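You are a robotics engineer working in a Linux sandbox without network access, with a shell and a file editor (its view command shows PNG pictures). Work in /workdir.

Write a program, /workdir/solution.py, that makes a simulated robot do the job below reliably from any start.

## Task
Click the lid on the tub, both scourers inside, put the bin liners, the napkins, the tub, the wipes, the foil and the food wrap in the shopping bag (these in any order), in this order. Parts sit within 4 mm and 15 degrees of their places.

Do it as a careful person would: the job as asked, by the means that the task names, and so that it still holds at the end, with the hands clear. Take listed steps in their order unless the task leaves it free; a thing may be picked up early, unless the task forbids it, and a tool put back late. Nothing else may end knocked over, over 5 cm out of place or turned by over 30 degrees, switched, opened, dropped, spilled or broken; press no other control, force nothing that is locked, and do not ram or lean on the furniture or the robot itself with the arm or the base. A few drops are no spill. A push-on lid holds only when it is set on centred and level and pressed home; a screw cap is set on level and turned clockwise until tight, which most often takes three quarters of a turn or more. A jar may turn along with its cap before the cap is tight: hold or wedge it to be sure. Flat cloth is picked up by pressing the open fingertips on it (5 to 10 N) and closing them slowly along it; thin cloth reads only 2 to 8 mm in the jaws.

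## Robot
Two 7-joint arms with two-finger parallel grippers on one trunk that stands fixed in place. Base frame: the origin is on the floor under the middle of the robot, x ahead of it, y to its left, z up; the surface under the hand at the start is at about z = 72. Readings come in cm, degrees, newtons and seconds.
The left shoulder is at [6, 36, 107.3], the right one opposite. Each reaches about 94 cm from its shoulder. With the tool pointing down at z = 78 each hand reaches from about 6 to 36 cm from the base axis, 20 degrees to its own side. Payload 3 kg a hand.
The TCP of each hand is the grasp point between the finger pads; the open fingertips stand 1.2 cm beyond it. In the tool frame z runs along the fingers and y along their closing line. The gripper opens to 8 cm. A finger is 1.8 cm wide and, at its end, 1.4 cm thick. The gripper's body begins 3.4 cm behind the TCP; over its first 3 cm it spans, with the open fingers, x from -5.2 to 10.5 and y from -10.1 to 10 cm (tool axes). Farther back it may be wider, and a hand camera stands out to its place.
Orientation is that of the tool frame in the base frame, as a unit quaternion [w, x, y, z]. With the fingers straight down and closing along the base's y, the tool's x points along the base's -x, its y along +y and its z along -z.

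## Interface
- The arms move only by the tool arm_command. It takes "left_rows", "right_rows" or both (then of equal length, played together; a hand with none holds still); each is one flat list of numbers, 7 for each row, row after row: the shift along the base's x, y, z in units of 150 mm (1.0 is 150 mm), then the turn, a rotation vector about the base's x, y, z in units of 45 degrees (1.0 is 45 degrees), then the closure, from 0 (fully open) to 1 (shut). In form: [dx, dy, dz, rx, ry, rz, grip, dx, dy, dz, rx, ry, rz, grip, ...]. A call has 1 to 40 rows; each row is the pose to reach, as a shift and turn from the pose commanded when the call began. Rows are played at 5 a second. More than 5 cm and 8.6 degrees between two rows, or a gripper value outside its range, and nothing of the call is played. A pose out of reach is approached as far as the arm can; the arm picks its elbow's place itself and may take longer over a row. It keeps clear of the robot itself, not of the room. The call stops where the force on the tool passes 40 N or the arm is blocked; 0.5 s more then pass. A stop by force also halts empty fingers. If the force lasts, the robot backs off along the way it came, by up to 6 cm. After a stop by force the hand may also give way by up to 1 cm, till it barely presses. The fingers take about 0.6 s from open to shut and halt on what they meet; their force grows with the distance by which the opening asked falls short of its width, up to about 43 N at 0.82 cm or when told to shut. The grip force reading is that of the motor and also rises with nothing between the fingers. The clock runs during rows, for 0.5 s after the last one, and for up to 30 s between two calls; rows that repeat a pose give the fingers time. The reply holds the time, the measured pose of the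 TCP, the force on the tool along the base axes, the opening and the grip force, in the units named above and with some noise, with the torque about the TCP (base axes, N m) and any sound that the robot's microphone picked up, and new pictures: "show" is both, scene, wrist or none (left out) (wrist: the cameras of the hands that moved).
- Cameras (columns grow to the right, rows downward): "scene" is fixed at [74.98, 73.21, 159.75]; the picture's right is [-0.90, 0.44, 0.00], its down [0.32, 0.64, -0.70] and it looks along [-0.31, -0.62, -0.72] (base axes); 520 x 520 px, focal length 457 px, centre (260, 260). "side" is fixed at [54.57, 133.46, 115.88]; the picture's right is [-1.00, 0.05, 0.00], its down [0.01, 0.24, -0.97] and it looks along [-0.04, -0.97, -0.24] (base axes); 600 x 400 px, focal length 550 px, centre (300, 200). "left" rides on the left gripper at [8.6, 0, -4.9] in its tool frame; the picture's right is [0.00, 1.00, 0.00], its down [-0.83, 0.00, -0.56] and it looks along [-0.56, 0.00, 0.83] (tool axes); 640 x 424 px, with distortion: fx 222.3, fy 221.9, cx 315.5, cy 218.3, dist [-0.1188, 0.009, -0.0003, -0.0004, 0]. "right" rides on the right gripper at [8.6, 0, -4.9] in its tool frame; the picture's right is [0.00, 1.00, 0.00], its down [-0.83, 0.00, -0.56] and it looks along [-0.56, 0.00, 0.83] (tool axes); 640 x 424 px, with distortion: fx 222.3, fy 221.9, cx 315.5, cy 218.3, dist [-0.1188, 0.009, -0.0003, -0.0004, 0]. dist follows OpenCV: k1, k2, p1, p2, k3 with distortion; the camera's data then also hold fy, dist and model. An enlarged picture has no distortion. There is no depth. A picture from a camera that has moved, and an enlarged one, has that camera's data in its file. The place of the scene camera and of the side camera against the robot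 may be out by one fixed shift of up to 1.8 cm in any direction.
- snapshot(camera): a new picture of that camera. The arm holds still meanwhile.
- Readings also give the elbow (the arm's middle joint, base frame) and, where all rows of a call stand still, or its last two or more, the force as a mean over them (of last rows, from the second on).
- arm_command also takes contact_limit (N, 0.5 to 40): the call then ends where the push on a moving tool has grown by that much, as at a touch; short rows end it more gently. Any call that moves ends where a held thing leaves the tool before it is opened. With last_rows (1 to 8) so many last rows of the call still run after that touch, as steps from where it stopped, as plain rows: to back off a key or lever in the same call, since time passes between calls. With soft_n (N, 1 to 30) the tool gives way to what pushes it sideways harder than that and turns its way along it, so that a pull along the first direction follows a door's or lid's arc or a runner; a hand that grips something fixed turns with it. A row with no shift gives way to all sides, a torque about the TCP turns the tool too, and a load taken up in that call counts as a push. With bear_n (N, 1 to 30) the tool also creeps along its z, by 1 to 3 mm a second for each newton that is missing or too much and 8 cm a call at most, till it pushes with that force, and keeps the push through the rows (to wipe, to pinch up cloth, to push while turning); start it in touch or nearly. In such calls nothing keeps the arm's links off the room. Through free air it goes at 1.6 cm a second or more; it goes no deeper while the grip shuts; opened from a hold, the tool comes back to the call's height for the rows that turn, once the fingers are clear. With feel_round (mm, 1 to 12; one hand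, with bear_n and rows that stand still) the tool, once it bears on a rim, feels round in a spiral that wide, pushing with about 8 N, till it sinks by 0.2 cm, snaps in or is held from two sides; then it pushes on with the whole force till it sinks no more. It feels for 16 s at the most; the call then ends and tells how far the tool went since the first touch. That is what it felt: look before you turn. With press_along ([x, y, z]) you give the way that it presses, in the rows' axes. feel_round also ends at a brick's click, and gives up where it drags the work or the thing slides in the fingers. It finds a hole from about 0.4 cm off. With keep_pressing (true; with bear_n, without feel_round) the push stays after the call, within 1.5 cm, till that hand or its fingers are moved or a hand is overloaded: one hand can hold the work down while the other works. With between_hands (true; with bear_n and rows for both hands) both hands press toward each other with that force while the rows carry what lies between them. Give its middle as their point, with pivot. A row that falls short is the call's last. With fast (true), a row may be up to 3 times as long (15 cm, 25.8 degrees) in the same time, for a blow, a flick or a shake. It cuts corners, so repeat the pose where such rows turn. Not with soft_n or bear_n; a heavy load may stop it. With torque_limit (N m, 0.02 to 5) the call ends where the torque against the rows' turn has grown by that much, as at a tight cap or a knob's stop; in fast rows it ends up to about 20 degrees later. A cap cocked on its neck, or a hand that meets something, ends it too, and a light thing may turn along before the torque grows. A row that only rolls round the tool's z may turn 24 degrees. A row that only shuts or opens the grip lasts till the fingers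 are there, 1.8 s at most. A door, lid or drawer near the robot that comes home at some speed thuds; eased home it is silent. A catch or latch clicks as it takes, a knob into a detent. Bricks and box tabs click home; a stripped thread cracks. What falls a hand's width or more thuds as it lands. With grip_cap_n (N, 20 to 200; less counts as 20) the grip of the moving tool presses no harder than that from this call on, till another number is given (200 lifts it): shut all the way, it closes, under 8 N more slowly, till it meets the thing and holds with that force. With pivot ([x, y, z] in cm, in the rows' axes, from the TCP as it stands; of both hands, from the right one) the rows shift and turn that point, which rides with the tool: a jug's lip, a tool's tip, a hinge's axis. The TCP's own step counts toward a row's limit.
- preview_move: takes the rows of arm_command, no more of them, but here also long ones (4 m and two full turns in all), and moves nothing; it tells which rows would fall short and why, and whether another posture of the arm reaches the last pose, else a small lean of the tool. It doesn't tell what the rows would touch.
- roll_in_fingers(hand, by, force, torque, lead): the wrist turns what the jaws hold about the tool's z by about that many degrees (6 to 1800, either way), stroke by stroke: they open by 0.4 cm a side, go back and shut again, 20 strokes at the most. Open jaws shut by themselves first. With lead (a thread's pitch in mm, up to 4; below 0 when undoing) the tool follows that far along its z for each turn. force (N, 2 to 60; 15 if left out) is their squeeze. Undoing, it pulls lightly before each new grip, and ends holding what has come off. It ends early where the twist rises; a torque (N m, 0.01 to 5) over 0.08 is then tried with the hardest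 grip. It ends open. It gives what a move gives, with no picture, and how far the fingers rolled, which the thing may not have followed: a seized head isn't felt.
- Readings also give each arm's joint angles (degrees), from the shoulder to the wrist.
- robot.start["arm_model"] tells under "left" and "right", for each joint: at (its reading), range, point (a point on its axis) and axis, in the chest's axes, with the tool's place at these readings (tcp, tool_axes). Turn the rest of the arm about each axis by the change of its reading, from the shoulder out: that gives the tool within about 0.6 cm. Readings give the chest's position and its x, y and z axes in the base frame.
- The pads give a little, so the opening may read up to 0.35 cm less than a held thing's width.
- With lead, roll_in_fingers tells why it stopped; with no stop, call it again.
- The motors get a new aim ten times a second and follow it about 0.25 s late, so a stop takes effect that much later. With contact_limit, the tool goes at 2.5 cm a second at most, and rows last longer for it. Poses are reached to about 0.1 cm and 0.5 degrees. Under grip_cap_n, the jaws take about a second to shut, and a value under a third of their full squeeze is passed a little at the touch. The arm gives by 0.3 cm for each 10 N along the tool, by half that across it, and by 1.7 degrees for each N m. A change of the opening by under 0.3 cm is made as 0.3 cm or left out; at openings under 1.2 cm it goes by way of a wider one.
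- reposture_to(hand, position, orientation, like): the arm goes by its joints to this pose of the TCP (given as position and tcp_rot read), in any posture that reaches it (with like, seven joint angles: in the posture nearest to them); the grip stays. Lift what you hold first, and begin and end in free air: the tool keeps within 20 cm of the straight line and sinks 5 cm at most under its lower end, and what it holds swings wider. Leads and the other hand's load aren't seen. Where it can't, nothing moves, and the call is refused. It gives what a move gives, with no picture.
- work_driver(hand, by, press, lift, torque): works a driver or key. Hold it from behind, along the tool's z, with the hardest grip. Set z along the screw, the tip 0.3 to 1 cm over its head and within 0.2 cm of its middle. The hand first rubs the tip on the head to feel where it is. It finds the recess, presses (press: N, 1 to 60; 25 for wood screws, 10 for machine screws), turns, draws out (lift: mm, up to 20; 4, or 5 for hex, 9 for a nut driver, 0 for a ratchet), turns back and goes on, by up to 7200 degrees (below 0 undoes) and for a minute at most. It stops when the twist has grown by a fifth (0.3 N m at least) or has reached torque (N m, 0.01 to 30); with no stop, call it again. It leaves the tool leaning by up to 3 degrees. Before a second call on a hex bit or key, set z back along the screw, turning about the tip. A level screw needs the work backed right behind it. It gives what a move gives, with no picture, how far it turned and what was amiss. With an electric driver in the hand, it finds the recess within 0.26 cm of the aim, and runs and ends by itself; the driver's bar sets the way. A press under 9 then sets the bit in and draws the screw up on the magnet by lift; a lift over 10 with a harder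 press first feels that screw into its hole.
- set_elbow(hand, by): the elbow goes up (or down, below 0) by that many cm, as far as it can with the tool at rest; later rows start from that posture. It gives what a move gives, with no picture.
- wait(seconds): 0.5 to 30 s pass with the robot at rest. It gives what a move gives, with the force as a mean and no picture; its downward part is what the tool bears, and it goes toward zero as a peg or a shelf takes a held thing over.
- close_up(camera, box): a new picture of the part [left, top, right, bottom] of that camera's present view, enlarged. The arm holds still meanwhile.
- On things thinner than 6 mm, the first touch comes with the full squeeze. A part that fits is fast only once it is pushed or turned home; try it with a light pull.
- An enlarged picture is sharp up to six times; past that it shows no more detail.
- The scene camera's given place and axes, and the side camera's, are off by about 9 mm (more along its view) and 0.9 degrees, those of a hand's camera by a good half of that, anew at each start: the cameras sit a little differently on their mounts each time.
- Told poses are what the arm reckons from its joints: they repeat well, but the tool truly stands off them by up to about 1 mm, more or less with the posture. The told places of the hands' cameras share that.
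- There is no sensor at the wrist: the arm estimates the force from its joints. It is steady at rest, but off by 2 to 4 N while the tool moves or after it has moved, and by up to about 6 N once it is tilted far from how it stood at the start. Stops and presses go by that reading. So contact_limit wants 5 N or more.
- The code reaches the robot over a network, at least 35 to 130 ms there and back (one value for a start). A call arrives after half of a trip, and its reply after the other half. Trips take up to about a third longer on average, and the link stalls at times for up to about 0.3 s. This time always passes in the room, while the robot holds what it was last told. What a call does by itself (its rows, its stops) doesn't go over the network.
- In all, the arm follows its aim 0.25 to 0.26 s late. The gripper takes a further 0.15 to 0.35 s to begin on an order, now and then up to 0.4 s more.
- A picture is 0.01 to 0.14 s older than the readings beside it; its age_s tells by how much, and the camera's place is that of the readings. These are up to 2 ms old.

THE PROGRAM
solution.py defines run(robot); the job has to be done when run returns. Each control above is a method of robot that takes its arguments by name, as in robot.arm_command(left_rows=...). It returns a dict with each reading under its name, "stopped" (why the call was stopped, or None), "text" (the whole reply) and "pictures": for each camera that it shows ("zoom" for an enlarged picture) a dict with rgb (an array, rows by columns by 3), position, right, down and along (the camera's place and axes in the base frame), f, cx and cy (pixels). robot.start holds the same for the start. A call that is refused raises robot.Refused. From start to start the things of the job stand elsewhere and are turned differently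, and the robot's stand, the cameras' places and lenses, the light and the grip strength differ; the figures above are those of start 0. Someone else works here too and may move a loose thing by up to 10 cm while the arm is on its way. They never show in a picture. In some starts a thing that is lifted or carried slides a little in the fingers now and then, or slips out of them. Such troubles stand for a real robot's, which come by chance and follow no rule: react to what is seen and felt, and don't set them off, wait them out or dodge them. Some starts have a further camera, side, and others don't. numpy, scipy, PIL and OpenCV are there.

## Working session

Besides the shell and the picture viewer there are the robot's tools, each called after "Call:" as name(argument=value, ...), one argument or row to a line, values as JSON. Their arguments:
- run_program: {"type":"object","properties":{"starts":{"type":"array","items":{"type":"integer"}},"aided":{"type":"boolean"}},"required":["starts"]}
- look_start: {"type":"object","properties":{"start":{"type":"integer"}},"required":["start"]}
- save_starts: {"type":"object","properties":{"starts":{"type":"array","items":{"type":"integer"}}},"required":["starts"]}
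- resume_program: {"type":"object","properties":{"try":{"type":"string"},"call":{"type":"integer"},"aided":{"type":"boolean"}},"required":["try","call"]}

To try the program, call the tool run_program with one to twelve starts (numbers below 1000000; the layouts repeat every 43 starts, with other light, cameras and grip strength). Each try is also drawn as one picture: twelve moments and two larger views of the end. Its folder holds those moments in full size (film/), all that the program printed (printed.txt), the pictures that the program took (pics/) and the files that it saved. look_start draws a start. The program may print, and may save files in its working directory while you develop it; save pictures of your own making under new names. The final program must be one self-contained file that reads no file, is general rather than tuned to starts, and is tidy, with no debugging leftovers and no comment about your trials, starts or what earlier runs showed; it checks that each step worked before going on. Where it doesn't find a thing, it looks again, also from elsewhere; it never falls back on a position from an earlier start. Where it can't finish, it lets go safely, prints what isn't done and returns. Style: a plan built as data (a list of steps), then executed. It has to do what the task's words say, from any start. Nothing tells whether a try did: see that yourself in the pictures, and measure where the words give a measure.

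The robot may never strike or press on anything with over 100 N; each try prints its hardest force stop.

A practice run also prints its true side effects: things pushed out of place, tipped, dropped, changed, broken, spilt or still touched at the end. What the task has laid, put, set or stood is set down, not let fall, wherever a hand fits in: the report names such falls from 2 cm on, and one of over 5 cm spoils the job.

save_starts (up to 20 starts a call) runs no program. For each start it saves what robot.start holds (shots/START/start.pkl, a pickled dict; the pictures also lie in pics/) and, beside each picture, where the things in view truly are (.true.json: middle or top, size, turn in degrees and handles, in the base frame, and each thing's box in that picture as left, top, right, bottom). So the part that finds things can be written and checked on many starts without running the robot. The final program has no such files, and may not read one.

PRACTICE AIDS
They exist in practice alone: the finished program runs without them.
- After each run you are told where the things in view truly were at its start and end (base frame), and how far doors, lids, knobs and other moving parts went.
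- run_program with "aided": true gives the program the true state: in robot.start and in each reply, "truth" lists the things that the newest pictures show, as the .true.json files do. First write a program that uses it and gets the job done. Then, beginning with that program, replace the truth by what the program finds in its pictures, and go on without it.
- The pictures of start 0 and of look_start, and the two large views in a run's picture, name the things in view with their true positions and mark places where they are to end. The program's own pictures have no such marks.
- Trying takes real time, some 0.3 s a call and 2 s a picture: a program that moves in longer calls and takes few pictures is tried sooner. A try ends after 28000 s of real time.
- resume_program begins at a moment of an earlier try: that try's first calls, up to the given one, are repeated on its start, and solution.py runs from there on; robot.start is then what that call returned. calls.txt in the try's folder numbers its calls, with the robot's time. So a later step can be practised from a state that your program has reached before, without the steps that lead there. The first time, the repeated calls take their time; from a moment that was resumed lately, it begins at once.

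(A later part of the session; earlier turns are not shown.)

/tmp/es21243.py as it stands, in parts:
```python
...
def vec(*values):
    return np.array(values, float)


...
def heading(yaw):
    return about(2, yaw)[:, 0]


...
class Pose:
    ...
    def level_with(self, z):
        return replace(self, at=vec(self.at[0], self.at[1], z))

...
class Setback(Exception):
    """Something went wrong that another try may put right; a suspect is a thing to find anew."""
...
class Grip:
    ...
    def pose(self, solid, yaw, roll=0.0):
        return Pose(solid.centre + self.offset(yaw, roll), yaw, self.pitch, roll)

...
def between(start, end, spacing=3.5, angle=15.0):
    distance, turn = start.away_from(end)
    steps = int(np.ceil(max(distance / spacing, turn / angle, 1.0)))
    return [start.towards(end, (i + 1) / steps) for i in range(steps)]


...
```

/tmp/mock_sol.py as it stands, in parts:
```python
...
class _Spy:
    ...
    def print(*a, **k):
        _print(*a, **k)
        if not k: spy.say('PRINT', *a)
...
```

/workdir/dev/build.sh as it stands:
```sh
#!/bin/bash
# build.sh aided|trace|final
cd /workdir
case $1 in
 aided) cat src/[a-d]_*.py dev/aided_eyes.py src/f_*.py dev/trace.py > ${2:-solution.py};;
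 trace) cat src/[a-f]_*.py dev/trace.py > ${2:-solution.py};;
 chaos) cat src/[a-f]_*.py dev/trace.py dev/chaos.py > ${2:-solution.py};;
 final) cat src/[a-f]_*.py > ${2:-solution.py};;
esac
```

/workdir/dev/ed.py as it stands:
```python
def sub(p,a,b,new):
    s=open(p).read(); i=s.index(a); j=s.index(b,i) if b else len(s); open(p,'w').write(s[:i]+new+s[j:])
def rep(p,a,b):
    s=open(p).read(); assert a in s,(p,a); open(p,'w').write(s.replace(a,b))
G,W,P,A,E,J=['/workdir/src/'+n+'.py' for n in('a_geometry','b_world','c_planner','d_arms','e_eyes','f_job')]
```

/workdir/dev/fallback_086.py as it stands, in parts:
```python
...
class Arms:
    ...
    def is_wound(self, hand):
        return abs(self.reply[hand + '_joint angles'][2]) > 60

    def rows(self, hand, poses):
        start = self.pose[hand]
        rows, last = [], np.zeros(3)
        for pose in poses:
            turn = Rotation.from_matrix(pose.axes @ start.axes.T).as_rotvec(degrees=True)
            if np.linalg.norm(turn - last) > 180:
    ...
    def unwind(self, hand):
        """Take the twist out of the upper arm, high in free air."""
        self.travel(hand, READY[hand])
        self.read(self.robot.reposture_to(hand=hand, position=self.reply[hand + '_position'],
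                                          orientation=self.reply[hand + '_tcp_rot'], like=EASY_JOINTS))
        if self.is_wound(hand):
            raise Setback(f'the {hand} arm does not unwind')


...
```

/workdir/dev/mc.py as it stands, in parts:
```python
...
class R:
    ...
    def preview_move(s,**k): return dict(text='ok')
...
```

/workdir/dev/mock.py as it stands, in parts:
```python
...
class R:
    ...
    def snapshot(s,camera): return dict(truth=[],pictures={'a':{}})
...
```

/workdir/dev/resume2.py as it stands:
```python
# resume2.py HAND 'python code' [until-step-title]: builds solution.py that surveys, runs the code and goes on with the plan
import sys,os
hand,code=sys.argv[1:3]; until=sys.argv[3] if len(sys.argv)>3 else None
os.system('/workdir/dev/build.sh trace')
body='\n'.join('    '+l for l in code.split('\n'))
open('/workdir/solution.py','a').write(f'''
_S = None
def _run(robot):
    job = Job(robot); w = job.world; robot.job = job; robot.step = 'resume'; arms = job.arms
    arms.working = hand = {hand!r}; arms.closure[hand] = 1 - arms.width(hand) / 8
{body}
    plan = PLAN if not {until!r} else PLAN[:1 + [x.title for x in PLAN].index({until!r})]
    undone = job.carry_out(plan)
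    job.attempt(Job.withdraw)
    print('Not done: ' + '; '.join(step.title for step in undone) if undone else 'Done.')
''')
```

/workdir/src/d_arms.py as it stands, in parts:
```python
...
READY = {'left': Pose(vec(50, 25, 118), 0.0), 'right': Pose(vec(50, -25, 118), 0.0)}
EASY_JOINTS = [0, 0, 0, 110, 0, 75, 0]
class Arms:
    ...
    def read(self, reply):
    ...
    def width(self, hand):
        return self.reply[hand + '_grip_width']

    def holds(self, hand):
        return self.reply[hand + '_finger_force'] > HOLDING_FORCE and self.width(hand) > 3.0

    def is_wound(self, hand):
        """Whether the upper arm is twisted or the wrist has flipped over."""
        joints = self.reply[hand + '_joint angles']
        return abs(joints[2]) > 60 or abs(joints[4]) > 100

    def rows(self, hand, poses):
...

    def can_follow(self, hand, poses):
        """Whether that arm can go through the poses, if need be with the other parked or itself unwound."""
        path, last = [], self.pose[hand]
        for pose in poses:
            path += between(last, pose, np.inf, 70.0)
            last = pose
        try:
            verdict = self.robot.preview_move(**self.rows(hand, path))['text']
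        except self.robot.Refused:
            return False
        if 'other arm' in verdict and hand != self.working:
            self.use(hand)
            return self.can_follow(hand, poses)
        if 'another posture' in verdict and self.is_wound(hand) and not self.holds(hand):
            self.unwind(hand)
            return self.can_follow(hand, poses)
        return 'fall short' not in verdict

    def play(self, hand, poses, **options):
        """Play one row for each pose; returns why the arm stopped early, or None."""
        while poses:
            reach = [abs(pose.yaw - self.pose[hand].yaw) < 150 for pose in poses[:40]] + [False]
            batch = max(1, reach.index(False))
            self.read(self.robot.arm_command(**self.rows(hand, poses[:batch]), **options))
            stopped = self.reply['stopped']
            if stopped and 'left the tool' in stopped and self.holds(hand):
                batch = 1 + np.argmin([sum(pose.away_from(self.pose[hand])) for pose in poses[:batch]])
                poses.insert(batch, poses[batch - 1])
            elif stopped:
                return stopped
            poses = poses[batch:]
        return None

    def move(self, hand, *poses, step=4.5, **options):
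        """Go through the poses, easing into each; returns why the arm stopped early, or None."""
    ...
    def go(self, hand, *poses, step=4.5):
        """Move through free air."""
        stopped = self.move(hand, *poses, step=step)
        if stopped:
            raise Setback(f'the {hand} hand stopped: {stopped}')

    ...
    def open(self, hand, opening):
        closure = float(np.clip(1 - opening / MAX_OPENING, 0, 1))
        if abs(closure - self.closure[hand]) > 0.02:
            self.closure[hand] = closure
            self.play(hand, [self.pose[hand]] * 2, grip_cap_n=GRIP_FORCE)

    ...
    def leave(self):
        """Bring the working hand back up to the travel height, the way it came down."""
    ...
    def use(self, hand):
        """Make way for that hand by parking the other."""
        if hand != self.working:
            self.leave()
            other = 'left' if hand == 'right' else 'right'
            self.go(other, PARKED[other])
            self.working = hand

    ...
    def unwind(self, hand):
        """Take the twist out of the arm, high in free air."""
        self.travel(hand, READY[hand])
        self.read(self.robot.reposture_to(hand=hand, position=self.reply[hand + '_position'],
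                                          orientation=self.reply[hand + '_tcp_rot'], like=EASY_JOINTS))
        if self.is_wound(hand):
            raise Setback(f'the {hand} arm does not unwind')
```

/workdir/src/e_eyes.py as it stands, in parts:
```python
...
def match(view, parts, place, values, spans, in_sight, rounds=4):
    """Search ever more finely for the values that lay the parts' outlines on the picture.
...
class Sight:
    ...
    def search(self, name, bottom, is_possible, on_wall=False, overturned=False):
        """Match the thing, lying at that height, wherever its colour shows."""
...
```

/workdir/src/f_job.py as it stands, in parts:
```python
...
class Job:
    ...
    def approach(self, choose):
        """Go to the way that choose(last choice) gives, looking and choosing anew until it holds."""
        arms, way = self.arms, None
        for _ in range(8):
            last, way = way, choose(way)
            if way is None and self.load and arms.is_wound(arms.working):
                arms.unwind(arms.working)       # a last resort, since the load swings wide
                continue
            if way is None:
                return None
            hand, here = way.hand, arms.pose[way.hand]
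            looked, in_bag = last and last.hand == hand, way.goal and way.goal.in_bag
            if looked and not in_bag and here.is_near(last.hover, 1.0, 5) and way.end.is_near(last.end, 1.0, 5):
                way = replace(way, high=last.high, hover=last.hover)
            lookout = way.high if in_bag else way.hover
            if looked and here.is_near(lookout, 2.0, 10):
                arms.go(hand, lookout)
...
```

```bash
cd /workdir && tail -n +17 runs/098_start93/log.txt | cut -c1-330 | head -40
```

```text
#19 t=436.4 l 3 [39.58, 15.85, 82.78] F [1.0, -1.0, -1.2] w 5.8 ff 17.7 q [-13, 22, 54, 143, 118, -16, -132] 
#20 t=436.4 preview left hand would fall short: row 1, 2, 3, 4, 5 (row 1: joint 5, 6 at its end (1 is at the shoulder); short by 1.9 cm and 5.0 degrees; another posture of the arm reaches the last pose)
#21 t=436.4 preview left hand would fall short: row 1, 2, 3, 4, 5 (row 1: joint 6, 7 at its end (1 is at the shoulder); short by 3.5 cm and 10.0 degrees; another posture of the arm reaches the last pose)
#21 t=436.4 placement 0.1s closed tub None
#22 t=438.4 l 6 [39.49, 15.98, 96.47] F [0.8, -0.2, -1.1] w 5.8 ff 17.6 q [-57, 12, 93, 133, 164, -33, -182]  left hand out of reach, approached as far as the arm can: row 6 (row 6: joint 5, 6 at its end (1 is at the shoulder); short by 1.6 cm and 1.0 degrees)
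#23 t=439.2 l 9 [39.5, 15.99, 96.47] F [0.7, -0.2, -1.1] w 5.8 ff 17.8 q [-57, 12, 93, 133, 164, -33, -182]  left hand out of reach, approached as far as the arm can: row 1 (row 1: joint 5, 6 at its end (1 is at the shoulder); short by 1.5 cm and 3.0 degrees)
#24 t=439.2 REFUSED reposture_to it found no way there; nothing moved
#24 t=439.2 PRINT Setback: it found no way there; nothing moved
#24 t=439.2 ===== recover []
#24 t=439.2 free_spots 3.1s closed tub ('left', 'right') 80
#25 t=439.2 preview left hand would fall short: row 1 (row 1: joint 5, 6 at its end (1 is at the shoulder); short by 1.4 cm and 9.0 degrees; another posture of the arm reaches the last pose)
#26 t=439.2 preview left hand would fall short: row 1, 2 (row 1: joint 5, 6 at its end (1 is at the shoulder); short by 1.4 cm and 34.0 degrees; another posture of the arm reaches the last pose)
#27 t=439.2 preview left hand would fall short: row 1, 2, 3, 4, 5 (row 1: joint 5, 6 at its end (1 is at the shoulder); short by 0.5 cm and 26.0 degrees; another posture of the arm reaches the last pose)
#28 t=439.2 preview left hand would fall short: row 1 (row 1: joint 5, 6 at its end (1 is at the shoulder); short by 2.5 cm and 9.0 degrees; another posture of the arm reaches the last pose)
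#29 t=439.2 preview left hand would fall short: row 1, 2 (row 1: joint 5, 6 at its end (1 is at the shoulder); short by 2.0 cm and 20.0 degrees; another posture of the arm reaches the last pose)
#30 t=439.2 preview left hand would fall short: row 1, 2, 3 (row 1: joint 5, 6 at its end (1 is at the shoulder); short by 0.5 cm and 8.0 degrees; another posture of the arm reaches the last pose)
#30 t=439.2 placement 0.4s closed tub None
#31 t=444.3 l 1 [39.47, 15.98, 96.77] F [0.5, -0.5, -0.7] w 5.8 ff 17.0 q [-60, 11, 96, 133, 164, -33, -181]  left hand out of reach, approached as far as the arm can: row 1 (row 1: joint 5, 6 at its end (1 is at the shoulder); short by 1.3 cm and 0.0 degrees)
#32 t=445.2 l 9 [39.6, 16.14, 96.85] F [0.3, -0.4, -1.6] w 5.8 ff 17.9 q [-61, 11, 96, 133, 164, -33, -181]  left hand out of reach, approached as far as the arm can: row 1 (row 1: joint 5, 6 at its end (1 is at the shoulder); short by 1.4 cm and 3.0 degrees)
#33 t=445.2 REFUSED reposture_to it found no way there; nothing moved
#33 t=445.2 PRINT Setback: it found no way there; nothing moved
#33 t=445.2 ===== recover []
#33 t=445.2 free_spots 3.1s closed tub ('left', 'right') 80
#34 t=445.2 preview left hand would fall short: row 1 (row 1: joint 5, 6 at its end (1 is at the shoulder); short by 1.2 cm and 11.0 degrees; another posture of the arm reaches the last pose)
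#35 t=445.2 preview left hand would fall short: row 1, 2 (row 1: joint 5, 6 at its end (1 is at the shoulder); short by 1.4 cm and 40.0 degrees; another posture of the arm reaches the last pose)
#36 t=445.2 preview left hand would fall short: row 1, 2, 3, 4, 5 (row 1: joint 5, 6 at its end (1 is at the shoulder); short by 0.5 cm and 26.0 degrees; another posture of the arm reaches the last pose)
#37 t=445.2 preview left hand would fall short: row 1 (row 1: joint 5, 6 at its end (1 is at the shoulder); short by 1.6 cm and 6.0 degrees; another posture of the arm reaches the last pose)
#38 t=445.2 preview left hand would fall short: row 1, 2 (row 1: joint 5, 6 at its end (1 is at the shoulder); short by 1.9 cm and 20.0 degrees; another posture of the arm reaches the last pose)
#39 t=445.2 preview left hand would fall short: row 1, 2, 3 (row 1: joint 5, 6 at its end (1 is at the shoulder); short by 0.5 cm and 8.0 degrees; another posture of the arm reaches the last pose)
#39 t=445.2 placement 0.4s closed tub None
#40 t=450.0 l 1 [39.57, 16.13, 97.14] F [-0.1, -0.3, -0.6] w 5.8 ff 17.8 q [-65, 11, 100, 134, 164, -33, -181]  left hand out of reach, approached as far as the arm can: row 1 (row 1: joint 5, 6 at its end (1 is at the shoulder); short by 0.9 cm and 0.0 degrees)
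#41 t=450.8 l 9 [39.69, 16.23, 97.34] F [0.0, -0.3, 0.1] w 5.8 ff 16.9 q [-65, 11, 100, 134, 164, -33, -180]  left hand out of reach, approached as far as the arm can: row 1 (row 1: joint 5, 6 at its end (1 is at the shoulder); short by 1.4 cm and 3.0 degrees)
#42 t=450.8 REFUSED reposture_to it found no way there; nothing moved
#42 t=450.8 PRINT Setback: it found no way there; nothing moved
#42 t=450.8 ===== recover []
#42 t=450.8 free_spots 3.1s closed tub ('left', 'right') 80
#43 t=450.8 preview left hand would fall short: row 1 (row 1: joint 5, 6 at its end (1 is at the shoulder); short by 0.9 cm and 11.0 degrees; another posture of the arm reaches the last pose)
#44 t=450.8 preview left hand would fall short: row 1, 2 (row 1: joint 5, 6 at its end (1 is at the shoulder); short by 1.0 cm and 40.0 degrees; another posture of the arm reaches the last pose)
#45 t=450.8 preview left hand would fall short: row 1, 2, 3, 4, 5 (row 1: joint 5, 6 at its end (1 is at the shoulder); short by 0.6 cm and 29.0 degrees; another posture of the arm reaches the last pose)
#46 t=450.8 preview left hand would fall short: row 1 (row 1: joint 5, 6 at its end (1 is at the shoulder); short by 2.2 cm and 8.0 degrees; another posture of the arm reaches the last pose)
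```

```bash
cd /workdir && cat > /tmp/x.txt <<'EOF'
arms.closure[hand]=1-5.55/8
def quat(p):
    x,y,z,w=Rotation.from_matrix(p.axes).as_quat(); return [float(w),float(x),float(y),float(z)]
def tell(s):
    r=robot._r.snapshot(camera=hand)
    print(s,arms.pose[hand].at,arms.reply[hand+'_joint angles'],arms.width(hand),arms.reply['time'],[(q['name'],q['centre']) for q in r['truth'] if q['name'] in('tub lid',)])
tell('start')
here=arms.pose[hand]
for p in (READY[hand],replace(here,at=READY[hand].at),replace(here,at=vec(55,25,105)),replace(here,at=vec(55,16,96))):
    for like in (dict(like=EASY_JOINTS),{}):
        try:
            arms.read(robot.reposture_to(hand=hand,position=[float(v) for v in p.at],orientation=quat(p),**like)); print(p,like); tell('done'); print(arms.reply['text'][:400]); return
        except robot.Refused as e: print(p,like,e)
return
EOF
python3 dev/resume2.py left "$(cat /tmp/x.txt)"; tail -3 runs/098_start93/calls.txt | cut -c1-200; grep -n "" runs/098_start93/calls.txt | sed -n '340,350p' | cut -c1-160
```

```text
387 477.6 s arm_command
388 480.5 s arm_command
389 481.2 s arm_command
340:340 432.6 s arm_command
341:341 434.0 s arm_command
342:342 435.2 s arm_command
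343:343 436.4 s arm_command
344:344 436.4 s preview_move
345:345 436.6 s preview_move
346:346 438.4 s arm_command
347:347 439.2 s arm_command
348:348 442.6 s preview_move
349:349 442.7 s preview_move
350:350 442.8 s preview_move
```

Call:
resume_program(
  try="098_start93",
  call=346,
  aided=true,
)

```text
start 93: the program ran to its end; ended at 439 s after 9 calls; force stops 0; side effects: wool lid is still touched; picture: runs/099_start93/film.png
truly, at the start (base frame, cm): tub middle [39.6, 16.6, 73.0], turned 133.0 degrees; steel scourer middle [39.3, 40.7, 73.7], turned 142.0 degrees; steel scourer middle [51.7, 19.4, 73.7], turned -32.0 degrees; tub lid middle [64.1, 24.3, 73.4], turned -29.0 degrees; bin liners middle [70.2, 10.4, 74.6], turned 49.0 degrees; shopping bag middle [47.4, -9.0, 79.2]; napkins middle [72.4, -26.3, 74.1], turned 104.0 degrees; wipes middle [57.4, -50.0, 73.6], turned -111.0 degrees; foil middle [36.5, -38.8, 74.1], turned -92.0 degrees; food wrap middle [46.1, -40.9, 74.1], turned 2.0 degrees
truly, at the end (base frame, cm): tub middle [40.0, 15.5, 94.1], turned 133.0 degrees; steel scourer middle [38.1, 17.6, 94.4], turned 96.0 degrees; steel scourer middle [41.3, 14.1, 95.7], turned -11.0 degrees; tub lid middle [39.7, 15.9, 95.8], turned -47.0 degrees; bin liners middle [43.7, -1.3, 74.6], turned -46.0 degrees; shopping bag middle [46.7, -9.0, 79.3]; napkins middle [50.5, -6.5, 78.3]; wipes middle [47.6, -14.0, 77.8]; foil middle [46.7, -7.9, 74.1], turned -139.0 degrees; food wrap middle [47.1, -16.6, 74.2], turned 129.0 degrees
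start [39.47 15.97 96.48] [-57.4, 11.7, 92.7, 133.2, 163.8, -32.9, -181.5] 5.8 438.4 [('tub lid', [39.7, 15.9, 95.8])]
Pose(at=array([ 50.,  25., 118.]), yaw=0.0, pitch=0.0, roll=0.0) {'like': [0, 0, 0, 110, 0, 75, 0]} it found no way there; nothing moved
Pose(at=array([ 50.,  25., 118.]), yaw=0.0, pitch=0.0, roll=0.0) {} it found no way there; nothing moved
Pose(at=array([ 50.,  25., 118.]), yaw=np.float64(-47.65303212620698), pitch=np.float64(-15.52466314086368), roll=np.float64(0.7027534953699184)) {'like': [0, 0, 0, 110, 0, 75, 0]} it found no way there; nothing moved
Pose(at=array([ 50.,  25., 118.]), yaw=np.float64(-47.65303212620698), pitch=np.float64(-15.52466314086368), roll=np.float64(0.7027534953699184)) {} it found no way there; nothing moved
Pose(at=array([ 55.,  25., 105.]), yaw=np.float64(-47.65303212620698), pitch=np.float64(-15.52466314086368), roll=np.float64(0.7027534953699184)) {'like': [0, 0, 0, 110, 0, 75, 0]} it found no way there; nothing moved
Pose(at=array([ 55.,  25., 105.]), yaw=np.float64(-47.65303212620698), pitch=np.float64(-15.52466314086368), roll=np.float64(0.7027534953699184)) {} it found no way there; nothing moved
Pose(at=array([55., 16., 96.]), yaw=np.float64(-47.65303212620698), pitch=np.float64(-15.52466314086368), roll=np.float64(0.7027534953699184)) {'like': [0, 0, 0, 110, 0, 75, 0]} it found no way there; nothing moved
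Pose(at=array([55., 16., 96.]), yaw=np.float64(-47.65303212620698), pitch=np.float64(-15.52466314086368), roll=np.float64(0.7027534953699184)) {} it found no way there; nothing moved
end 0
```

```bash
cd /workdir && for r in 069_start136 070_start142 084_start239 091_start7 092_start13 092_start239; do echo == $r; python3 - $r <<'EOF'
import re,sys
L=[l for l in open(f'/workdir/runs/{sys.argv[1]}/log.txt') if re.match(r'#\d+ t=\S+ [lr] \d+ ',l)]
q=[[int(x) for x in re.search(r' q \[(.*?)\]',l)[1].split(',')] for l in L]
keep=sorted({j for i,x in enumerate(q) if abs(x[4])>105 for j in (i-1,i,i+1) if j<len(q)})
last=None
for j in keep[:14]:
    if q[j]!=last: print(re.sub(r'F \[.*?\] ','',L[j])[:110].rstrip())
    last=q[j]
EOF
done; cat > /tmp/x.txt <<'EOF'
arms.closure[hand]=1-5.55/8
def tell(s):
    print(s,arms.pose[hand].at,arms.reply[hand+'_joint angles'],arms.reply[hand+'_elbow'],arms.width(hand),arms.reply['time'],arms.reply['stopped'])
tell('start')
for by in (10,10):
    try: arms.read(robot.set_elbow(hand=hand,by=by)); tell(f'elbow {by}')
    except robot.Refused as e: print(e)
arms.move(hand,arms.pose[hand].level_with(98)); tell('up')
for by in (10,-10,10):
    try: arms.read(robot.set_elbow(hand=hand,by=by)); tell(f'elbow {by}')
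    except robot.Refused as e: print(e)
return
EOF
python3 dev/resume2.py left "$(cat /tmp/x.txt)"
```

```text
== 069_start136
#53 t=67.8 l 3 [39.22, 40.93, 81.78] w 4.1 ff 18.4 q [-37, 5, 21, 158, 48, 35, -150]
#55 t=70.0 l 8 [41.28, 14.87, 82.67] w 4.1 ff 18.1 q [7, 14, 26, 143, 151, 2, -166]
#58 t=72.0 l 1 [41.29, 14.98, 82.78] w 4.1 ff 18.2 q [8, 14, 25, 143, 152, 2, -166]
#59 t=73.8 l 6 [41.2, 14.96, 76.97] w 4.1 ff 17.7 q [27, 22, 5, 141, 154, 11, -168]
#60 t=75.8 l 7 [41.3, 15.03, 75.57] w 4.1 ff 18.0 q [28, 24, 4, 140, 155, 13, -169] {'contact_limit': 8}
#62 t=78.5 l 4 [41.23, 14.92, 79.11] w 6.78 ff 0.0 q [27, 18, 7, 142, 151, 9, -164]
#63 t=79.7 l 3 [41.32, 14.96, 82.73] w 6.78 ff 0.0 q [24, 12, 12, 144, 144, 5, -156]
#67 t=84.9 l 7 [64.02, 24.41, 81.35] w 6.78 ff 0.0 q [53, 40, -42, 115, 41, 41, -45]
== 070_start142
#22 t=40.5 l 1 [60.25, 26.04, 81.08] w 8.01 ff 0.1 q [10, 26, 5, 128, 88, 10, -112]
#23 t=42.3 l 5 [54.57, 20.4, 77.49] w 8.01 ff 0.0 q [18, 29, 5, 128, 120, 8, -137]
#25 t=45.9 l 12 [54.55, 20.38, 73.95] w 8.01 ff 0.0 q [21, 35, 1, 125, 125, 10, -143] {'contact_limit': 8}
#27 t=49.5 l 3 [54.59, 20.43, 77.53] w 5.73 ff 17.6 q [19, 29, 4, 128, 118, 8, -135]
#28 t=51.3 l 6 [60.2, 25.94, 81.13] w 5.73 ff 17.9 q [9, 26, 7, 128, 90, 9, -114]
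== 084_start239
#23 t=36.8 l 2 [36.22, 16.66, 81.79] w 6.8 ff 0.0 q [-48, -46, 108, 159, 96, 29, -25]
#24 t=38.1 l 3 [36.27, 16.68, 78.14] w 6.8 ff 0.2 q [-54, -51, 117, 156, 106, 31, -31]
#26 t=41.3 l 12 [36.35, 16.55, 74.69] w 6.8 ff 0.1 q [-58, -57, 123, 152, 113, 33, -34] {'contact_limit': 8}
#28 t=45.0 l 3 [36.23, 16.64, 78.13] w 4.09 ff 17.7 q [-54, -51, 117, 156, 106, 31, -31]
#29 t=46.2 l 3 [36.23, 16.62, 81.85] w 4.09 ff 17.3 q [-48, -45, 108, 159, 96, 29, -26]
#53 t=73.3 l 3 [66.49, 26.8, 78.22] w 6.17 ff 0.1 q [-129, -46, 139, 116, 103, 30, -98]
#55 t=76.6 l 12 [66.57, 26.75, 74.61] w 6.17 ff 0.0 q [-128, -53, 138, 114, 109, 32, -100] {'contact_limit': 8
#56 t=78.9 l 4 [66.59, 26.79, 74.62] w 4.12 ff 18.9 q [-128, -53, 138, 114, 108, 33, -100]
#57 t=80.4 l 3 [66.48, 26.81, 78.15] w 4.12 ff 18.6 q [-125, -49, 135, 117, 104, 33, -97]
#63 t=86.1 l 1 [64.08, 28.28, 82.66] w 4.12 ff 18.4 q [-120, -41, 132, 124, 100, 24, -83]
#64 t=88.4 l 8 [58.49, 22.63, 77.03] w 4.12 ff 18.3 q [-113, -46, 136, 126, 120, 21, -92]
#65 t=90.7 l 8 [58.39, 22.62, 75.59] w 4.1 ff 18.7 q [-113, -48, 137, 125, 122, 22, -94] {'contact_limit': 8}
== 091_start7
#527 t=650.8 l 4 [41.2, 16.47, 80.84] w 7.9 ff 0.1 q [42, 13, -3, 152, 82, 5, -99]
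#531 t=661.2 l 4 [41.35, 16.55, 81.01] w 7.9 ff 0.1 q [46, 14, -11, 147, 138, 11, -147]
#535 t=668.6 l 8 [41.19, 16.63, 81.13] w 7.9 ff 0.0 q [57, 12, -24, 155, 18, 16, -65]
== 092_start13
#25 t=50.9 l 1 [60.17, 25.87, 81.08] w 8.0 ff 0.0 q [-12, 29, 29, 129, 80, 0, -110]
#26 t=52.6 l 5 [54.43, 20.39, 77.46] w 8.0 ff 0.0 q [5, 31, 17, 125, 126, 2, -149]
#28 t=55.8 l 12 [54.52, 20.33, 73.91] w 8.0 ff 0.0 q [11, 36, 11, 123, 131, 6, -153] {'contact_limit': 8}
#30 t=58.8 l 3 [54.45, 20.33, 77.49] w 5.78 ff 22.2 q [6, 31, 16, 126, 127, 3, -149]
#31 t=60.7 l 6 [60.15, 25.88, 81.11] w 5.78 ff 22.0 q [-14, 30, 31, 129, 77, -2, -108]
== 092_start239
#71 t=91.8 l 2 [36.31, 16.62, 81.79] w 6.8 ff 0.1 q [-28, 11, 48, 158, -89, 13, 107]
#72 t=93.1 l 3 [36.19, 16.64, 78.15] w 6.8 ff 0.0 q [-31, 25, 51, 155, -106, 23, 118]
#74 t=96.3 l 12 [36.28, 16.71, 74.64] w 6.8 ff 0.0 q [-37, 39, 53, 152, -114, 35, 119] {'contact_limit': 8}
#76 t=100.2 l 3 [36.19, 16.67, 78.15] w 4.09 ff 19.7 q [-42, 31, 60, 156, -106, 30, 115]
#77 t=101.5 l 3 [36.32, 16.63, 81.82] w 4.09 ff 19.1 q [-49, 20, 69, 159, -94, 24, 107]
```

Call:
resume_program(
  try="098_start93",
  call=343,
  aided=true,
)

```text
start 93: the program ran to its end; ended at 443 s after 6 calls; force stops 0; side effects: wool lid is still touched; picture: runs/100_start93/film.png
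truly, at the start (base frame, cm): tub middle [39.6, 16.6, 73.0], turned 133.0 degrees; steel scourer middle [39.3, 40.7, 73.7], turned 142.0 degrees; steel scourer middle [51.7, 19.4, 73.7], turned -32.0 degrees; tub lid middle [64.1, 24.3, 73.4], turned -29.0 degrees; bin liners middle [70.2, 10.4, 74.6], turned 49.0 degrees; shopping bag middle [47.4, -9.0, 79.2]; napkins middle [72.4, -26.3, 74.1], turned 104.0 degrees; wipes middle [57.4, -50.0, 73.6], turned -111.0 degrees; foil middle [36.5, -38.8, 74.1], turned -92.0 degrees; food wrap middle [46.1, -40.9, 74.1], turned 2.0 degrees
truly, at the end (base frame, cm): tub middle [40.1, 15.6, 94.6], turned 132.0 degrees; steel scourer middle [38.2, 17.6, 94.8], turned 96.0 degrees; steel scourer middle [41.3, 14.1, 96.2], turned -11.0 degrees; tub lid middle [39.7, 15.9, 96.3], turned -48.0 degrees; bin liners middle [43.7, -1.3, 74.6], turned -46.0 degrees; shopping bag middle [46.7, -9.0, 79.3]; napkins middle [50.5, -6.5, 78.3]; wipes middle [47.6, -14.0, 77.8]; foil middle [46.7, -7.9, 74.1], turned -139.0 degrees; food wrap middle [47.1, -16.6, 74.2], turned 129.0 degrees
start [39.55 15.85 82.78] [-12.8, 21.8, 54.0, 143.4, 117.9, -16.5, -132.1] [23.3, 33.12, 134.79] 5.8 436.4 None
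elbow 10 [39.56 15.86 82.8 ] [-13.0, 21.8, 54.1, 143.4, 118.0, -16.5, -132.2] [23.3, 33.12, 134.79] 5.8 437.2 None
elbow 10 [39.56 15.86 82.8 ] [-13.0, 21.8, 54.1, 143.4, 118.0, -16.5, -132.2] [23.3, 33.12, 134.79] 5.8 438.1 None
up [39.48 15.99 96.98] [-62.3, 11.3, 97.6, 133.5, 164.1, -32.7, -182.1] [15.6, 36.72, 138.51] 5.8 439.8 None
elbow 10 [39.52 16.   96.99] [-62.3, 11.3, 97.6, 133.5, 164.1, -32.8, -182.0] [15.6, 36.72, 138.51] 5.8 440.7 None
elbow -10 [39.52 16.   96.99] [-62.3, 11.3, 97.6, 133.5, 164.1, -32.8, -182.0] [15.6, 36.72, 138.51] 5.8 441.6 None
elbow 10 [39.52 16.   96.99] [-62.3, 11.3, 97.6, 133.5, 164.1, -32.8, -182.0] [15.6, 36.72, 138.51] 5.8 442.5 None
end 442.5
```

```bash
cd /workdir && cat > /tmp/x.txt <<'EOF'
arms.closure[hand]=1-5.55/8
def quat(p):
    x,y,z,w=Rotation.from_matrix(p.axes).as_quat(); return [float(w),float(x),float(y),float(z)]
def tell(s):
    print(s,arms.pose[hand].at,arms.reply[hand+'_joint angles'],arms.width(hand),arms.reply['time'],arms.reply['stopped'])
tell('start')
here=arms.pose[hand]
def ok(poses):
    path,last=[],arms.pose[hand]
    for p in poses: path+=between(last,p,10,12.0); last=p
    t=robot._r.preview_move(**arms.rows(hand,path[:40]))['text']
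    return 'OK' if 'fall short' not in t else t[t.index('short:')+6:][:14]
for dp in (-15,-30,-45,20):
    for dr in (0,25,-25):
        a=replace(here,pitch=here.pitch+dp); b=replace(a,roll=dr); c=replace(here,roll=dr)
        print(dp,dr,'|',ok([a]),'|',ok([a,b]),'|',ok([a,b,c,here]),'|',ok([a,b,c,here,READY[hand]]),'|',ok([a,b,READY[hand]]))
for dy in (40,-40,80,-80): print('yaw',dy,ok([replace(here,yaw=here.yaw+dy)]),ok([replace(here,yaw=here.yaw+dy),READY[hand]]))
for dp in (-5,-10,-20):
    arms.move(hand,replace(here,pitch=here.pitch+dp)); tell(f'pitch {dp}')
    for p in (READY[hand],arms.pose[hand]):
        try:
            arms.read(robot.reposture_to(hand=hand,position=[float(v) for v in p.at],orientation=quat(p),like=EASY_JOINTS)); print(p); tell('done'); print(arms.reply['text'][:100]); return
        except robot.Refused as e: print(e)
return
EOF
python3 dev/resume2.py left "$(cat /tmp/x.txt)"
```

```text
(no output)
```

Call:
resume_program(
  try="098_start93",
  call=346,
  aided=true,
)

```text
start 93: the program ran to its end; ended at 457 s after 77 calls; force stops 0; side effects: wool lid is still touched; picture: runs/101_start93/film.png
truly, at the start (base frame, cm): tub middle [39.6, 16.6, 73.0], turned 133.0 degrees; steel scourer middle [39.3, 40.7, 73.7], turned 142.0 degrees; steel scourer middle [51.7, 19.4, 73.7], turned -32.0 degrees; tub lid middle [64.1, 24.3, 73.4], turned -29.0 degrees; bin liners middle [70.2, 10.4, 74.6], turned 49.0 degrees; shopping bag middle [47.4, -9.0, 79.2]; napkins middle [72.4, -26.3, 74.1], turned 104.0 degrees; wipes middle [57.4, -50.0, 73.6], turned -111.0 degrees; foil middle [36.5, -38.8, 74.1], turned -92.0 degrees; food wrap middle [46.1, -40.9, 74.1], turned 2.0 degrees
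truly, at the end (base frame, cm): tub middle [40.4, 15.0, 94.3], turned 132.0 degrees; steel scourer middle [38.6, 17.0, 93.6], turned 93.0 degrees; steel scourer middle [41.2, 14.0, 96.4], turned -7.0 degrees; tub lid middle [39.7, 15.8, 95.7], turned -48.0 degrees; bin liners middle [43.7, -1.3, 74.6], turned -46.0 degrees; shopping bag middle [46.7, -9.0, 79.3]; napkins middle [50.5, -6.5, 78.3]; wipes middle [47.6, -14.0, 77.8]; foil middle [46.7, -7.9, 74.1], turned -139.0 degrees; food wrap middle [47.1, -16.6, 74.2], turned 129.0 degrees
start [39.47 15.97 96.48] [-57.4, 11.7, 92.7, 133.2, 163.8, -32.9, -181.5] 5.8 438.4 None
-15 0 | OK | OK | OK |  row 7, 8, 9,  |  row 5, 6, 7, 
-15 25 | OK | OK | OK |  row 11, 12, 1 |  row 7, 8, 9, 
-15 -25 | OK | OK |  row 7, 8, 9 ( |  row 7, 8, 9,  |  row 7, 8, 9, 
-30 0 | OK | OK | OK |  row 9, 10, 11 |  row 7, 8, 9, 
-30 25 | OK |  row 5, 6 (row |  row 5, 6, 7,  |  row 5, 6, 7,  |  row 5, 6, 7, 
-30 -25 | OK | OK |  row 9, 10, 11 |  row 9, 10, 11 |  row 9, 10, 11
-45 0 | OK | OK | OK |  row 11, 12, 1 |  row 9, 10, 11
-45 25 | OK |  row 7 (row 7: |  row 7, 8, 9,  |  row 7, 8, 9,  |  row 7, 8, 9, 
-45 -25 | OK | OK | OK | OK |  row 11, 12, 1
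20 0 |  row 1, 2 (row |  row 1, 2, 3 ( |  row 1, 2, 3,  |  row 1, 2, 3,  |  row 1, 2, 3, 
20 25 |  row 1, 2 (row |  row 1, 2, 3,  |  row 1, 2, 3,  |  row 1, 2, 3,  |  row 1, 2, 3, 
20 -25 |  row 1, 2 (row |  row 1, 2, 3,  |  row 1, 2, 3,  |  row 1, 2, 3,  |  row 1, 2, 3, 
yaw 40 OK  row 5, 6, 7 (
yaw -40  row 2, 3, 4 (  row 2, 3, 4, 
yaw 80  row 4, 5, 6,   row 4, 5, 6, 
yaw -80  row 2, 3, 4,   row 2, 3, 4, 
pitch -5 [39.56 16.01 96.51] [-71.8, 13.9, 107.1, 137.1, 160.6, -27.7, -178.7] 5.8 446.0 None
it found no way there; nothing moved
it found no way there; nothing moved
pitch -10 [39.46 15.93 96.48] [-80.0, 16.7, 116.4, 141.0, 154.6, -23.3, -172.2] 5.8 447.2 None
it found no way there; nothing moved
it found no way there; nothing moved
pitch -20 [39.44 16.03 96.39] [-98.1, 19.8, 132.9, 148.9, 149.7, -11.4, -168.1] 5.8 448.6 None
it found no way there; nothing moved
Pose(at=array([39.44, 16.03, 96.39]), yaw=np.float64(-47.86985891508901), pitch=np.float64(-35.52022278795824), roll=np.float64(0.6296806748464342))
done [39.42 16.04 96.34] [60.3, -21.6, -53.0, 167.4, -74.3, -5.8, 32.7] 5.8 457.1 None
time: 457.1
left_position: [39.42, 16.04, 96.34]
left_tcp_rot: [0.281, 0.387, 0.871, -0.117]
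left_co
end 457.1
```

```bash
cd /workdir && cat > /tmp/e.py <<'EOF'
exec(open('/workdir/dev/ed.py').read())
rep(J, '''            if way is None and self.load and arms.is_wound(arms.working):
                arms.unwind(arms.working)       # a last resort, since the load swings wide
                continue
''', '')
rep(A, '''        """Whether the upper arm is twisted or the wrist has flipped over."""
        joints = self.reply[hand + '_joint angles']
        return abs(joints[2]) > 60 or abs(joints[4]) > 100
''','''        return abs(self.reply[hand + '_joint angles'][2]) > 60

    def is_flipped(self, hand):
        """Whether the wrist has turned over and bends backwards, which leaves it little range."""
        turn, bend = self.reply[hand + '_joint angles'][4:6]
        return abs(turn) > 90 and bend < -10
''')
rep(A, 'Take the twist out of the arm, high', 'Take the twist out of the upper arm, high')
sub(A, '''    def can_follow(self, hand, poses):''', '''    def play(self''', '''    def preview(self, hand, poses, angle=70.0):
        path, last = [], self.pose[hand]
        for pose in poses:
            path += between(last, pose, np.inf, angle)
            last = pose
        try:
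            return self.robot.preview_move(**self.rows(hand, path))['text']
        except self.robot.Refused:
            return 'would fall short'

    def can_follow(self, hand, poses):
        """Whether that arm can go through the poses, if need be with the other parked or itself unwound."""
        verdict = self.preview(hand, poses)
        if 'other arm' in verdict and hand != self.working:
            self.use(hand)
        elif 'fall short' in verdict and self.is_flipped(hand):
            self.unflip(hand)
        elif 'another posture' in verdict and self.is_wound(hand) and not self.holds(hand):
            self.unwind(hand)
        else:
            return 'fall short' not in verdict
        return self.can_follow(hand, poses)

''')
rep(A, '''        self.use(hand)
        self.leave()
        self.go(hand, pose)
''', '''        self.use(hand)
        self.leave()
        if self.is_flipped(hand):
            self.unflip(hand)
        self.go(hand, pose)

    def unflip(self, hand):
        """Swing the tool once round the line of the forearm, in free air, so that the wrist turns back."""
        self.use(hand)
        self.leave()
        here = self.pose[hand]
        for angle, side in product(range(0, 360, 45), (90, -90)):
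            out, aside = 45 * heading(angle), 25 * heading(angle + side)
            loop = [replace(here, pitch=here.pitch + pitch, roll=here.roll + roll)
                    for pitch, roll, _ in (out, out + aside, aside, 0 * out)]
            if self.is_flipped(hand) and 'fall short' not in self.preview(hand, loop + [READY[hand]], 12.0):
                self.go(hand, *loop)
        if self.is_flipped(hand):
            raise Setback(f'the {hand} wrist does not turn back')
''')
EOF
python3 /tmp/e.py; python3 dev/resume.py 092_93 324
```

```text
resume at 324 put_in_bag ['closed tub'] load None
```

Call:
resume_program(
  try="092_start93",
  call=324,
  aided=true,
)

```text
start 93: the program ran to its end; ended at 513 s after 104 calls; force stops 0; side effects: none; picture: runs/102_start93/film.png
truly, at the start (base frame, cm): tub middle [39.6, 16.6, 73.0], turned 133.0 degrees; steel scourer middle [39.3, 40.7, 73.7], turned 142.0 degrees; steel scourer middle [51.7, 19.4, 73.7], turned -32.0 degrees; tub lid middle [64.1, 24.3, 73.4], turned -29.0 degrees; bin liners middle [70.2, 10.4, 74.6], turned 49.0 degrees; shopping bag middle [47.4, -9.0, 79.2]; napkins middle [72.4, -26.3, 74.1], turned 104.0 degrees; wipes middle [57.4, -50.0, 73.6], turned -111.0 degrees; foil middle [36.5, -38.8, 74.1], turned -92.0 degrees; food wrap middle [46.1, -40.9, 74.1], turned 2.0 degrees
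truly, at the end (base frame, cm): tub middle [48.9, -10.3, 81.1], turned 41.0 degrees; steel scourer middle [50.9, -9.0, 82.2], turned 8.0 degrees; steel scourer middle [47.1, -12.2, 82.0], turned -104.0 degrees; tub lid middle [49.1, -10.6, 82.9], turned -139.0 degrees; bin liners middle [43.7, -1.3, 74.6], turned -46.0 degrees; shopping bag middle [46.7, -9.0, 79.3]; napkins middle [50.4, -6.6, 78.3]; wipes middle [47.5, -13.9, 77.8]; foil middle [46.6, -7.8, 74.1], turned -139.0 degrees; food wrap middle [47.1, -16.5, 74.2], turned 129.0 degrees
Setback: the left wrist does not turn back
Done.
end 513.4
```

```bash
cd /workdir && tail -n +17 runs/102_start93/log.txt | cut -c1-190 | head -50
```

```text
#19 t=436.1 l 3 [39.56, 15.88, 82.78] F [1.8, -0.8, -2.0] w 5.8 ff 17.7 q [-10, 21, 51, 143, 121, -16, -135] 
#20 t=436.1 preview left hand would fall short: row 1, 2, 3, 4, 5 (row 1: joint 5, 6 at its end (1 is at the shoulder); short by 1.9 cm and 5.0 degrees; another posture of the arm reaches th
#21 t=438.0 l 6 [39.49, 15.96, 96.47] F [0.4, -1.4, -0.6] w 5.8 ff 17.6 q [-57, 12, 93, 133, 163, -33, -181]  left hand out of reach, approached as far as the arm can: row 6 (row 6: joint 5,
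#22 t=438.0 preview left hand would fall short: row 1, 2, 3, 4, 5, 6, 7, 8, 9, 10, 11, 15, 16, 17, 18, 19 (row 1: joint 5, 6 at its end (1 is at the shoulder); short by 0.1 cm and 11.0 degre
#23 t=438.0 preview left hand would fall short: row 1, 2, 3, 4, 5, 6, 7, 8, 9, 10, 11, 12, 13, 15, 16, 17, 18, 19 (row 1: joint 5, 6 at its end (1 is at the shoulder); short by 0.1 cm and 11
#24 t=438.0 preview left hand would fall short: row 1, 2, 3, 4, 5, 6, 7, 8, 9 (row 1: joint 5, 6 at its end (1 is at the shoulder); short by 0.1 cm and 9.0 degrees; another posture of the ar
#25 t=438.0 preview left hand would fall short: row 1, 2, 3, 4, 5, 6, 7, 8, 9, 10, 11, 12, 13, 15, 16, 17, 18, 19 (row 1: joint 5, 6 at its end (1 is at the shoulder); short by 0.1 cm and 9.
#26 t=438.0 preview left hand would fall short: row 3, 4, 5, 6, 7, 8, 9, 10 (row 3: joint 6 at its end (1 is at the shoulder); short by 0.0 cm and 11.0 degrees; another posture of the arm re
#27 t=438.0 preview left hand would fall short: row 3, 4, 5, 6, 7, 8, 9, 10, 11, 12, 13, 14, 15, 16, 17, 18, 19 (row 3: joint 6 at its end (1 is at the shoulder); short by 0.0 cm and 11.0 de
#28 t=438.0 preview left hand would fall short: row 4, 5, 6, 7, 8, 9 (row 4: joint 4, 6 at its end (1 is at the shoulder); short by 0.2 cm and 14.0 degrees; another posture of the arm reache
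#29 t=438.0 preview left hand would fall short: row 4, 5, 6, 7, 8, 9, 10, 11, 12, 13, 14, 15, 16, 17, 18, 19 (row 4: joint 4, 6 at its end (1 is at the shoulder); short by 0.2 cm and 14.0 de
#31 t=443.6 l 26 [39.42, 16.0, 96.36] F [-0.2, -1.0, -2.0] w 5.8 ff 17.8 q [-64, 40, 92, 134, 163, -33, -186]  left hand out of reach, approached as far as the arm can: row 20 (row 20: joint
#32 t=443.6 preview left hand would fall short: row 7, 8, 9, 10, 11, 12, 13, 15, 16, 17, 18, 19 (row 7: joint 3, 5 at its end (1 is at the shoulder); short by 0.2 cm and 10.0 degrees; anothe
#33 t=443.6 preview left hand would fall short: row 5, 6, 7, 8, 9, 10, 11, 13, 14, 15, 16, 17 (row 5: joint 5, 6 at its end (1 is at the shoulder); short by 0.2 cm and 6.0 degrees; another p
#34 t=443.6 preview left hand would fall short: row 9, 10, 13, 14, 15, 16, 17 (row 9: joint 3, 5 at its end (1 is at the shoulder); short by 0.2 cm and 12.0 degrees; another posture of the a
#35 t=443.6 preview left hand would fall short: row 1, 2, 3, 4, 5, 6, 7, 8, 9, 10, 11, 13, 14, 15, 16, 17 (row 1: joint 5, 6 at its end (1 is at the shoulder); short by 0.2 cm and 11.0 degre
#36 t=443.6 preview left hand would fall short: row 1, 2, 3, 4, 13, 14, 15, 16, 17 (row 1: joint 5, 6 at its end (1 is at the shoulder); short by 0.2 cm and 11.0 degrees; another posture of 
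#37 t=443.6 preview left hand would fall short: row 1, 2, 3, 4, 5, 6, 7, 8, 9, 10, 11, 12, 13, 15, 16, 17, 18, 19 (row 1: joint 5, 6 at its end (1 is at the shoulder); short by 0.2 cm and 10
#38 t=443.6 preview left hand would fall short: row 1, 2, 3, 4, 5, 6, 7, 8, 9, 10, 15, 16, 17, 18, 19 (row 1: joint 5, 6 at its end (1 is at the shoulder); short by 0.2 cm and 10.0 degrees; 
#38 t=443.6 PRINT Setback: the left wrist does not turn back
#38 t=443.6 ===== recover []
#38 t=443.6 free_spots 3.1s closed tub ('left', 'right') 80
#39 t=443.6 preview left hand would fall short: row 1 (row 1: joint 5, 6 at its end (1 is at the shoulder); short by 1.8 cm and 26.0 degrees; another posture of the arm reaches the last pose
#40 t=448.2 l 1 [39.27, 15.94, 96.94] F [0.0, -1.2, -1.4] w 5.8 ff 17.0 q [-65, 40, 93, 134, 163, -33, -186]  left hand out of reach, approached as far as the arm can: row 1 (row 1: joint 5,
#41 t=448.2 preview left hand would fall short: row 1, 2, 3, 4, 5, 6, 7, 8, 9, 10, 15, 16, 17, 18, 19 (row 1: joint 5, 6 at its end (1 is at the shoulder); short by 0.1 cm and 11.0 degrees; 
#42 t=448.2 preview left hand would fall short: row 1, 2, 3, 4, 5, 6, 7, 8, 9, 10, 11, 12, 13, 15, 16, 17, 18, 19 (row 1: joint 5, 6 at its end (1 is at the shoulder); short by 0.1 cm and 11
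#43 t=448.2 preview left hand would fall short: row 1, 2, 3, 4, 5, 6, 7, 15, 16, 17, 18, 19 (row 1: joint 5, 6 at its end (1 is at the shoulder); short by 0.2 cm and 9.0 degrees; another pos
#44 t=448.2 preview left hand would fall short: row 1, 2, 3, 4, 5, 6, 7, 8, 9, 10, 11, 12, 13, 15, 16, 17, 18, 19 (row 1: joint 5, 6 at its end (1 is at the shoulder); short by 0.2 cm and 9.
#45 t=448.2 preview left hand would fall short: row 6, 7, 8, 9, 10 (row 6: joint 4, 6 at its end (1 is at the shoulder); short by 0.1 cm and 3.0 degrees; another posture of the arm reaches t
#46 t=448.2 preview left hand would fall short: row 6, 7, 8, 9, 10, 11, 12, 13, 14, 15, 16, 17, 18, 19 (row 6: joint 6 at its end (1 is at the shoulder); short by 0.0 cm and 7.0 degrees; ano
#48 t=454.7 l 26 [39.3, 15.95, 96.95] F [-0.4, -0.8, -0.8] w 5.8 ff 17.4 q [-123, 27, 145, 164, 36, 27, -49] 
#49 t=454.7 placement 0.1s closed tub left c0.2 [40.  16.7 76.9] y-60 p-15 r0 o8.0 -0.36 step[0. 0.]
#50 t=455.6 l 1 [39.28, 15.91, 98.09] F [0.4, -0.4, -0.9] w 5.8 ff 17.5 q [-125, 29, 147, 164, 33, 29, -46] 
#51 t=457.4 l 6 [39.94, 16.72, 97.96] F [0.2, -1.1, -1.1] w 5.8 ff 17.6 q [-127, 28, 151, 163, -9, 29, -27] 
#52 t=457.4 seen 0.0s   
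#53 t=457.4 placement 0.1s closed tub left c0.2 [40.  16.7 76.9] y-60 p-15 r0 o8.0 -0.36 step[0. 0.]
#54 t=460.0 l 6 [39.98, 16.7, 84.2] F [0.8, -0.5, -0.7] w 5.8 ff 17.5 q [-41, 9, 69, 164, 14, 0, -48] 
#55 t=460.0 seen 0.0s   
#56 t=460.0 placement 0.1s closed tub left c0.1 [40.  16.7 76.9] y-60 p-15 r0 o8.0 -0.36 step[0. 0.]
#57 t=461.1 l 1 [39.95, 16.74, 84.09] F [1.5, -0.5, -1.5] w 5.8 ff 17.7 q [-39, 9, 67, 165, 14, -1, -47] 
#58 t=462.9 l 6 [39.94, 16.7, 78.43] F [0.8, -0.6, -0.9] w 5.8 ff 17.3 q [-6, 20, 33, 162, 12, -12, -48] 
#59 t=464.9 l 7 [39.96, 16.73, 77.09] F [0.8, -0.9, -0.6] w 5.8 ff 17.8 q [-3, 24, 30, 161, 12, -14, -49] {'contact_limit': 8}
#60 t=466.3 l 2 [39.97, 16.73, 77.08] F [0.7, -1.1, -0.1] w 8.0 ff 0.1 q [-3, 24, 30, 161, 13, -14, -49] 
#61 t=467.7 l 4 [39.93, 16.8, 80.56] F [1.4, -1.6, -0.3] w 8.0 ff 0.1 q [-14, 16, 40, 163, 10, -8, -46] 
#62 t=469.2 l 3 [39.98, 16.57, 84.09] F [0.3, -0.3, 1.1] w 8.0 ff 0.1 q [-39, 9, 66, 165, 8, -1, -42] 
#64 t=469.2 seen 0.0s closed t (40.2,16.1,121) d0.18 e0.14  
#65 t=471.6 l 5 [39.92, 16.87, 98.02] F [0.6, -0.5, -0.2] w 8.0 ff 0.0 q [-120, 30, 143, 163, -18, 30, -21] 
#66 t=471.6 seen 0.1s closed t (40.2,16.1,121) d0.18 e0.17  
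#66 t=471.6 ===== fold_handle_out []
#67 t=471.6 viewpoint 0.0s left [ 47.6 -10.9 112.1] y-60 p0 r0
```

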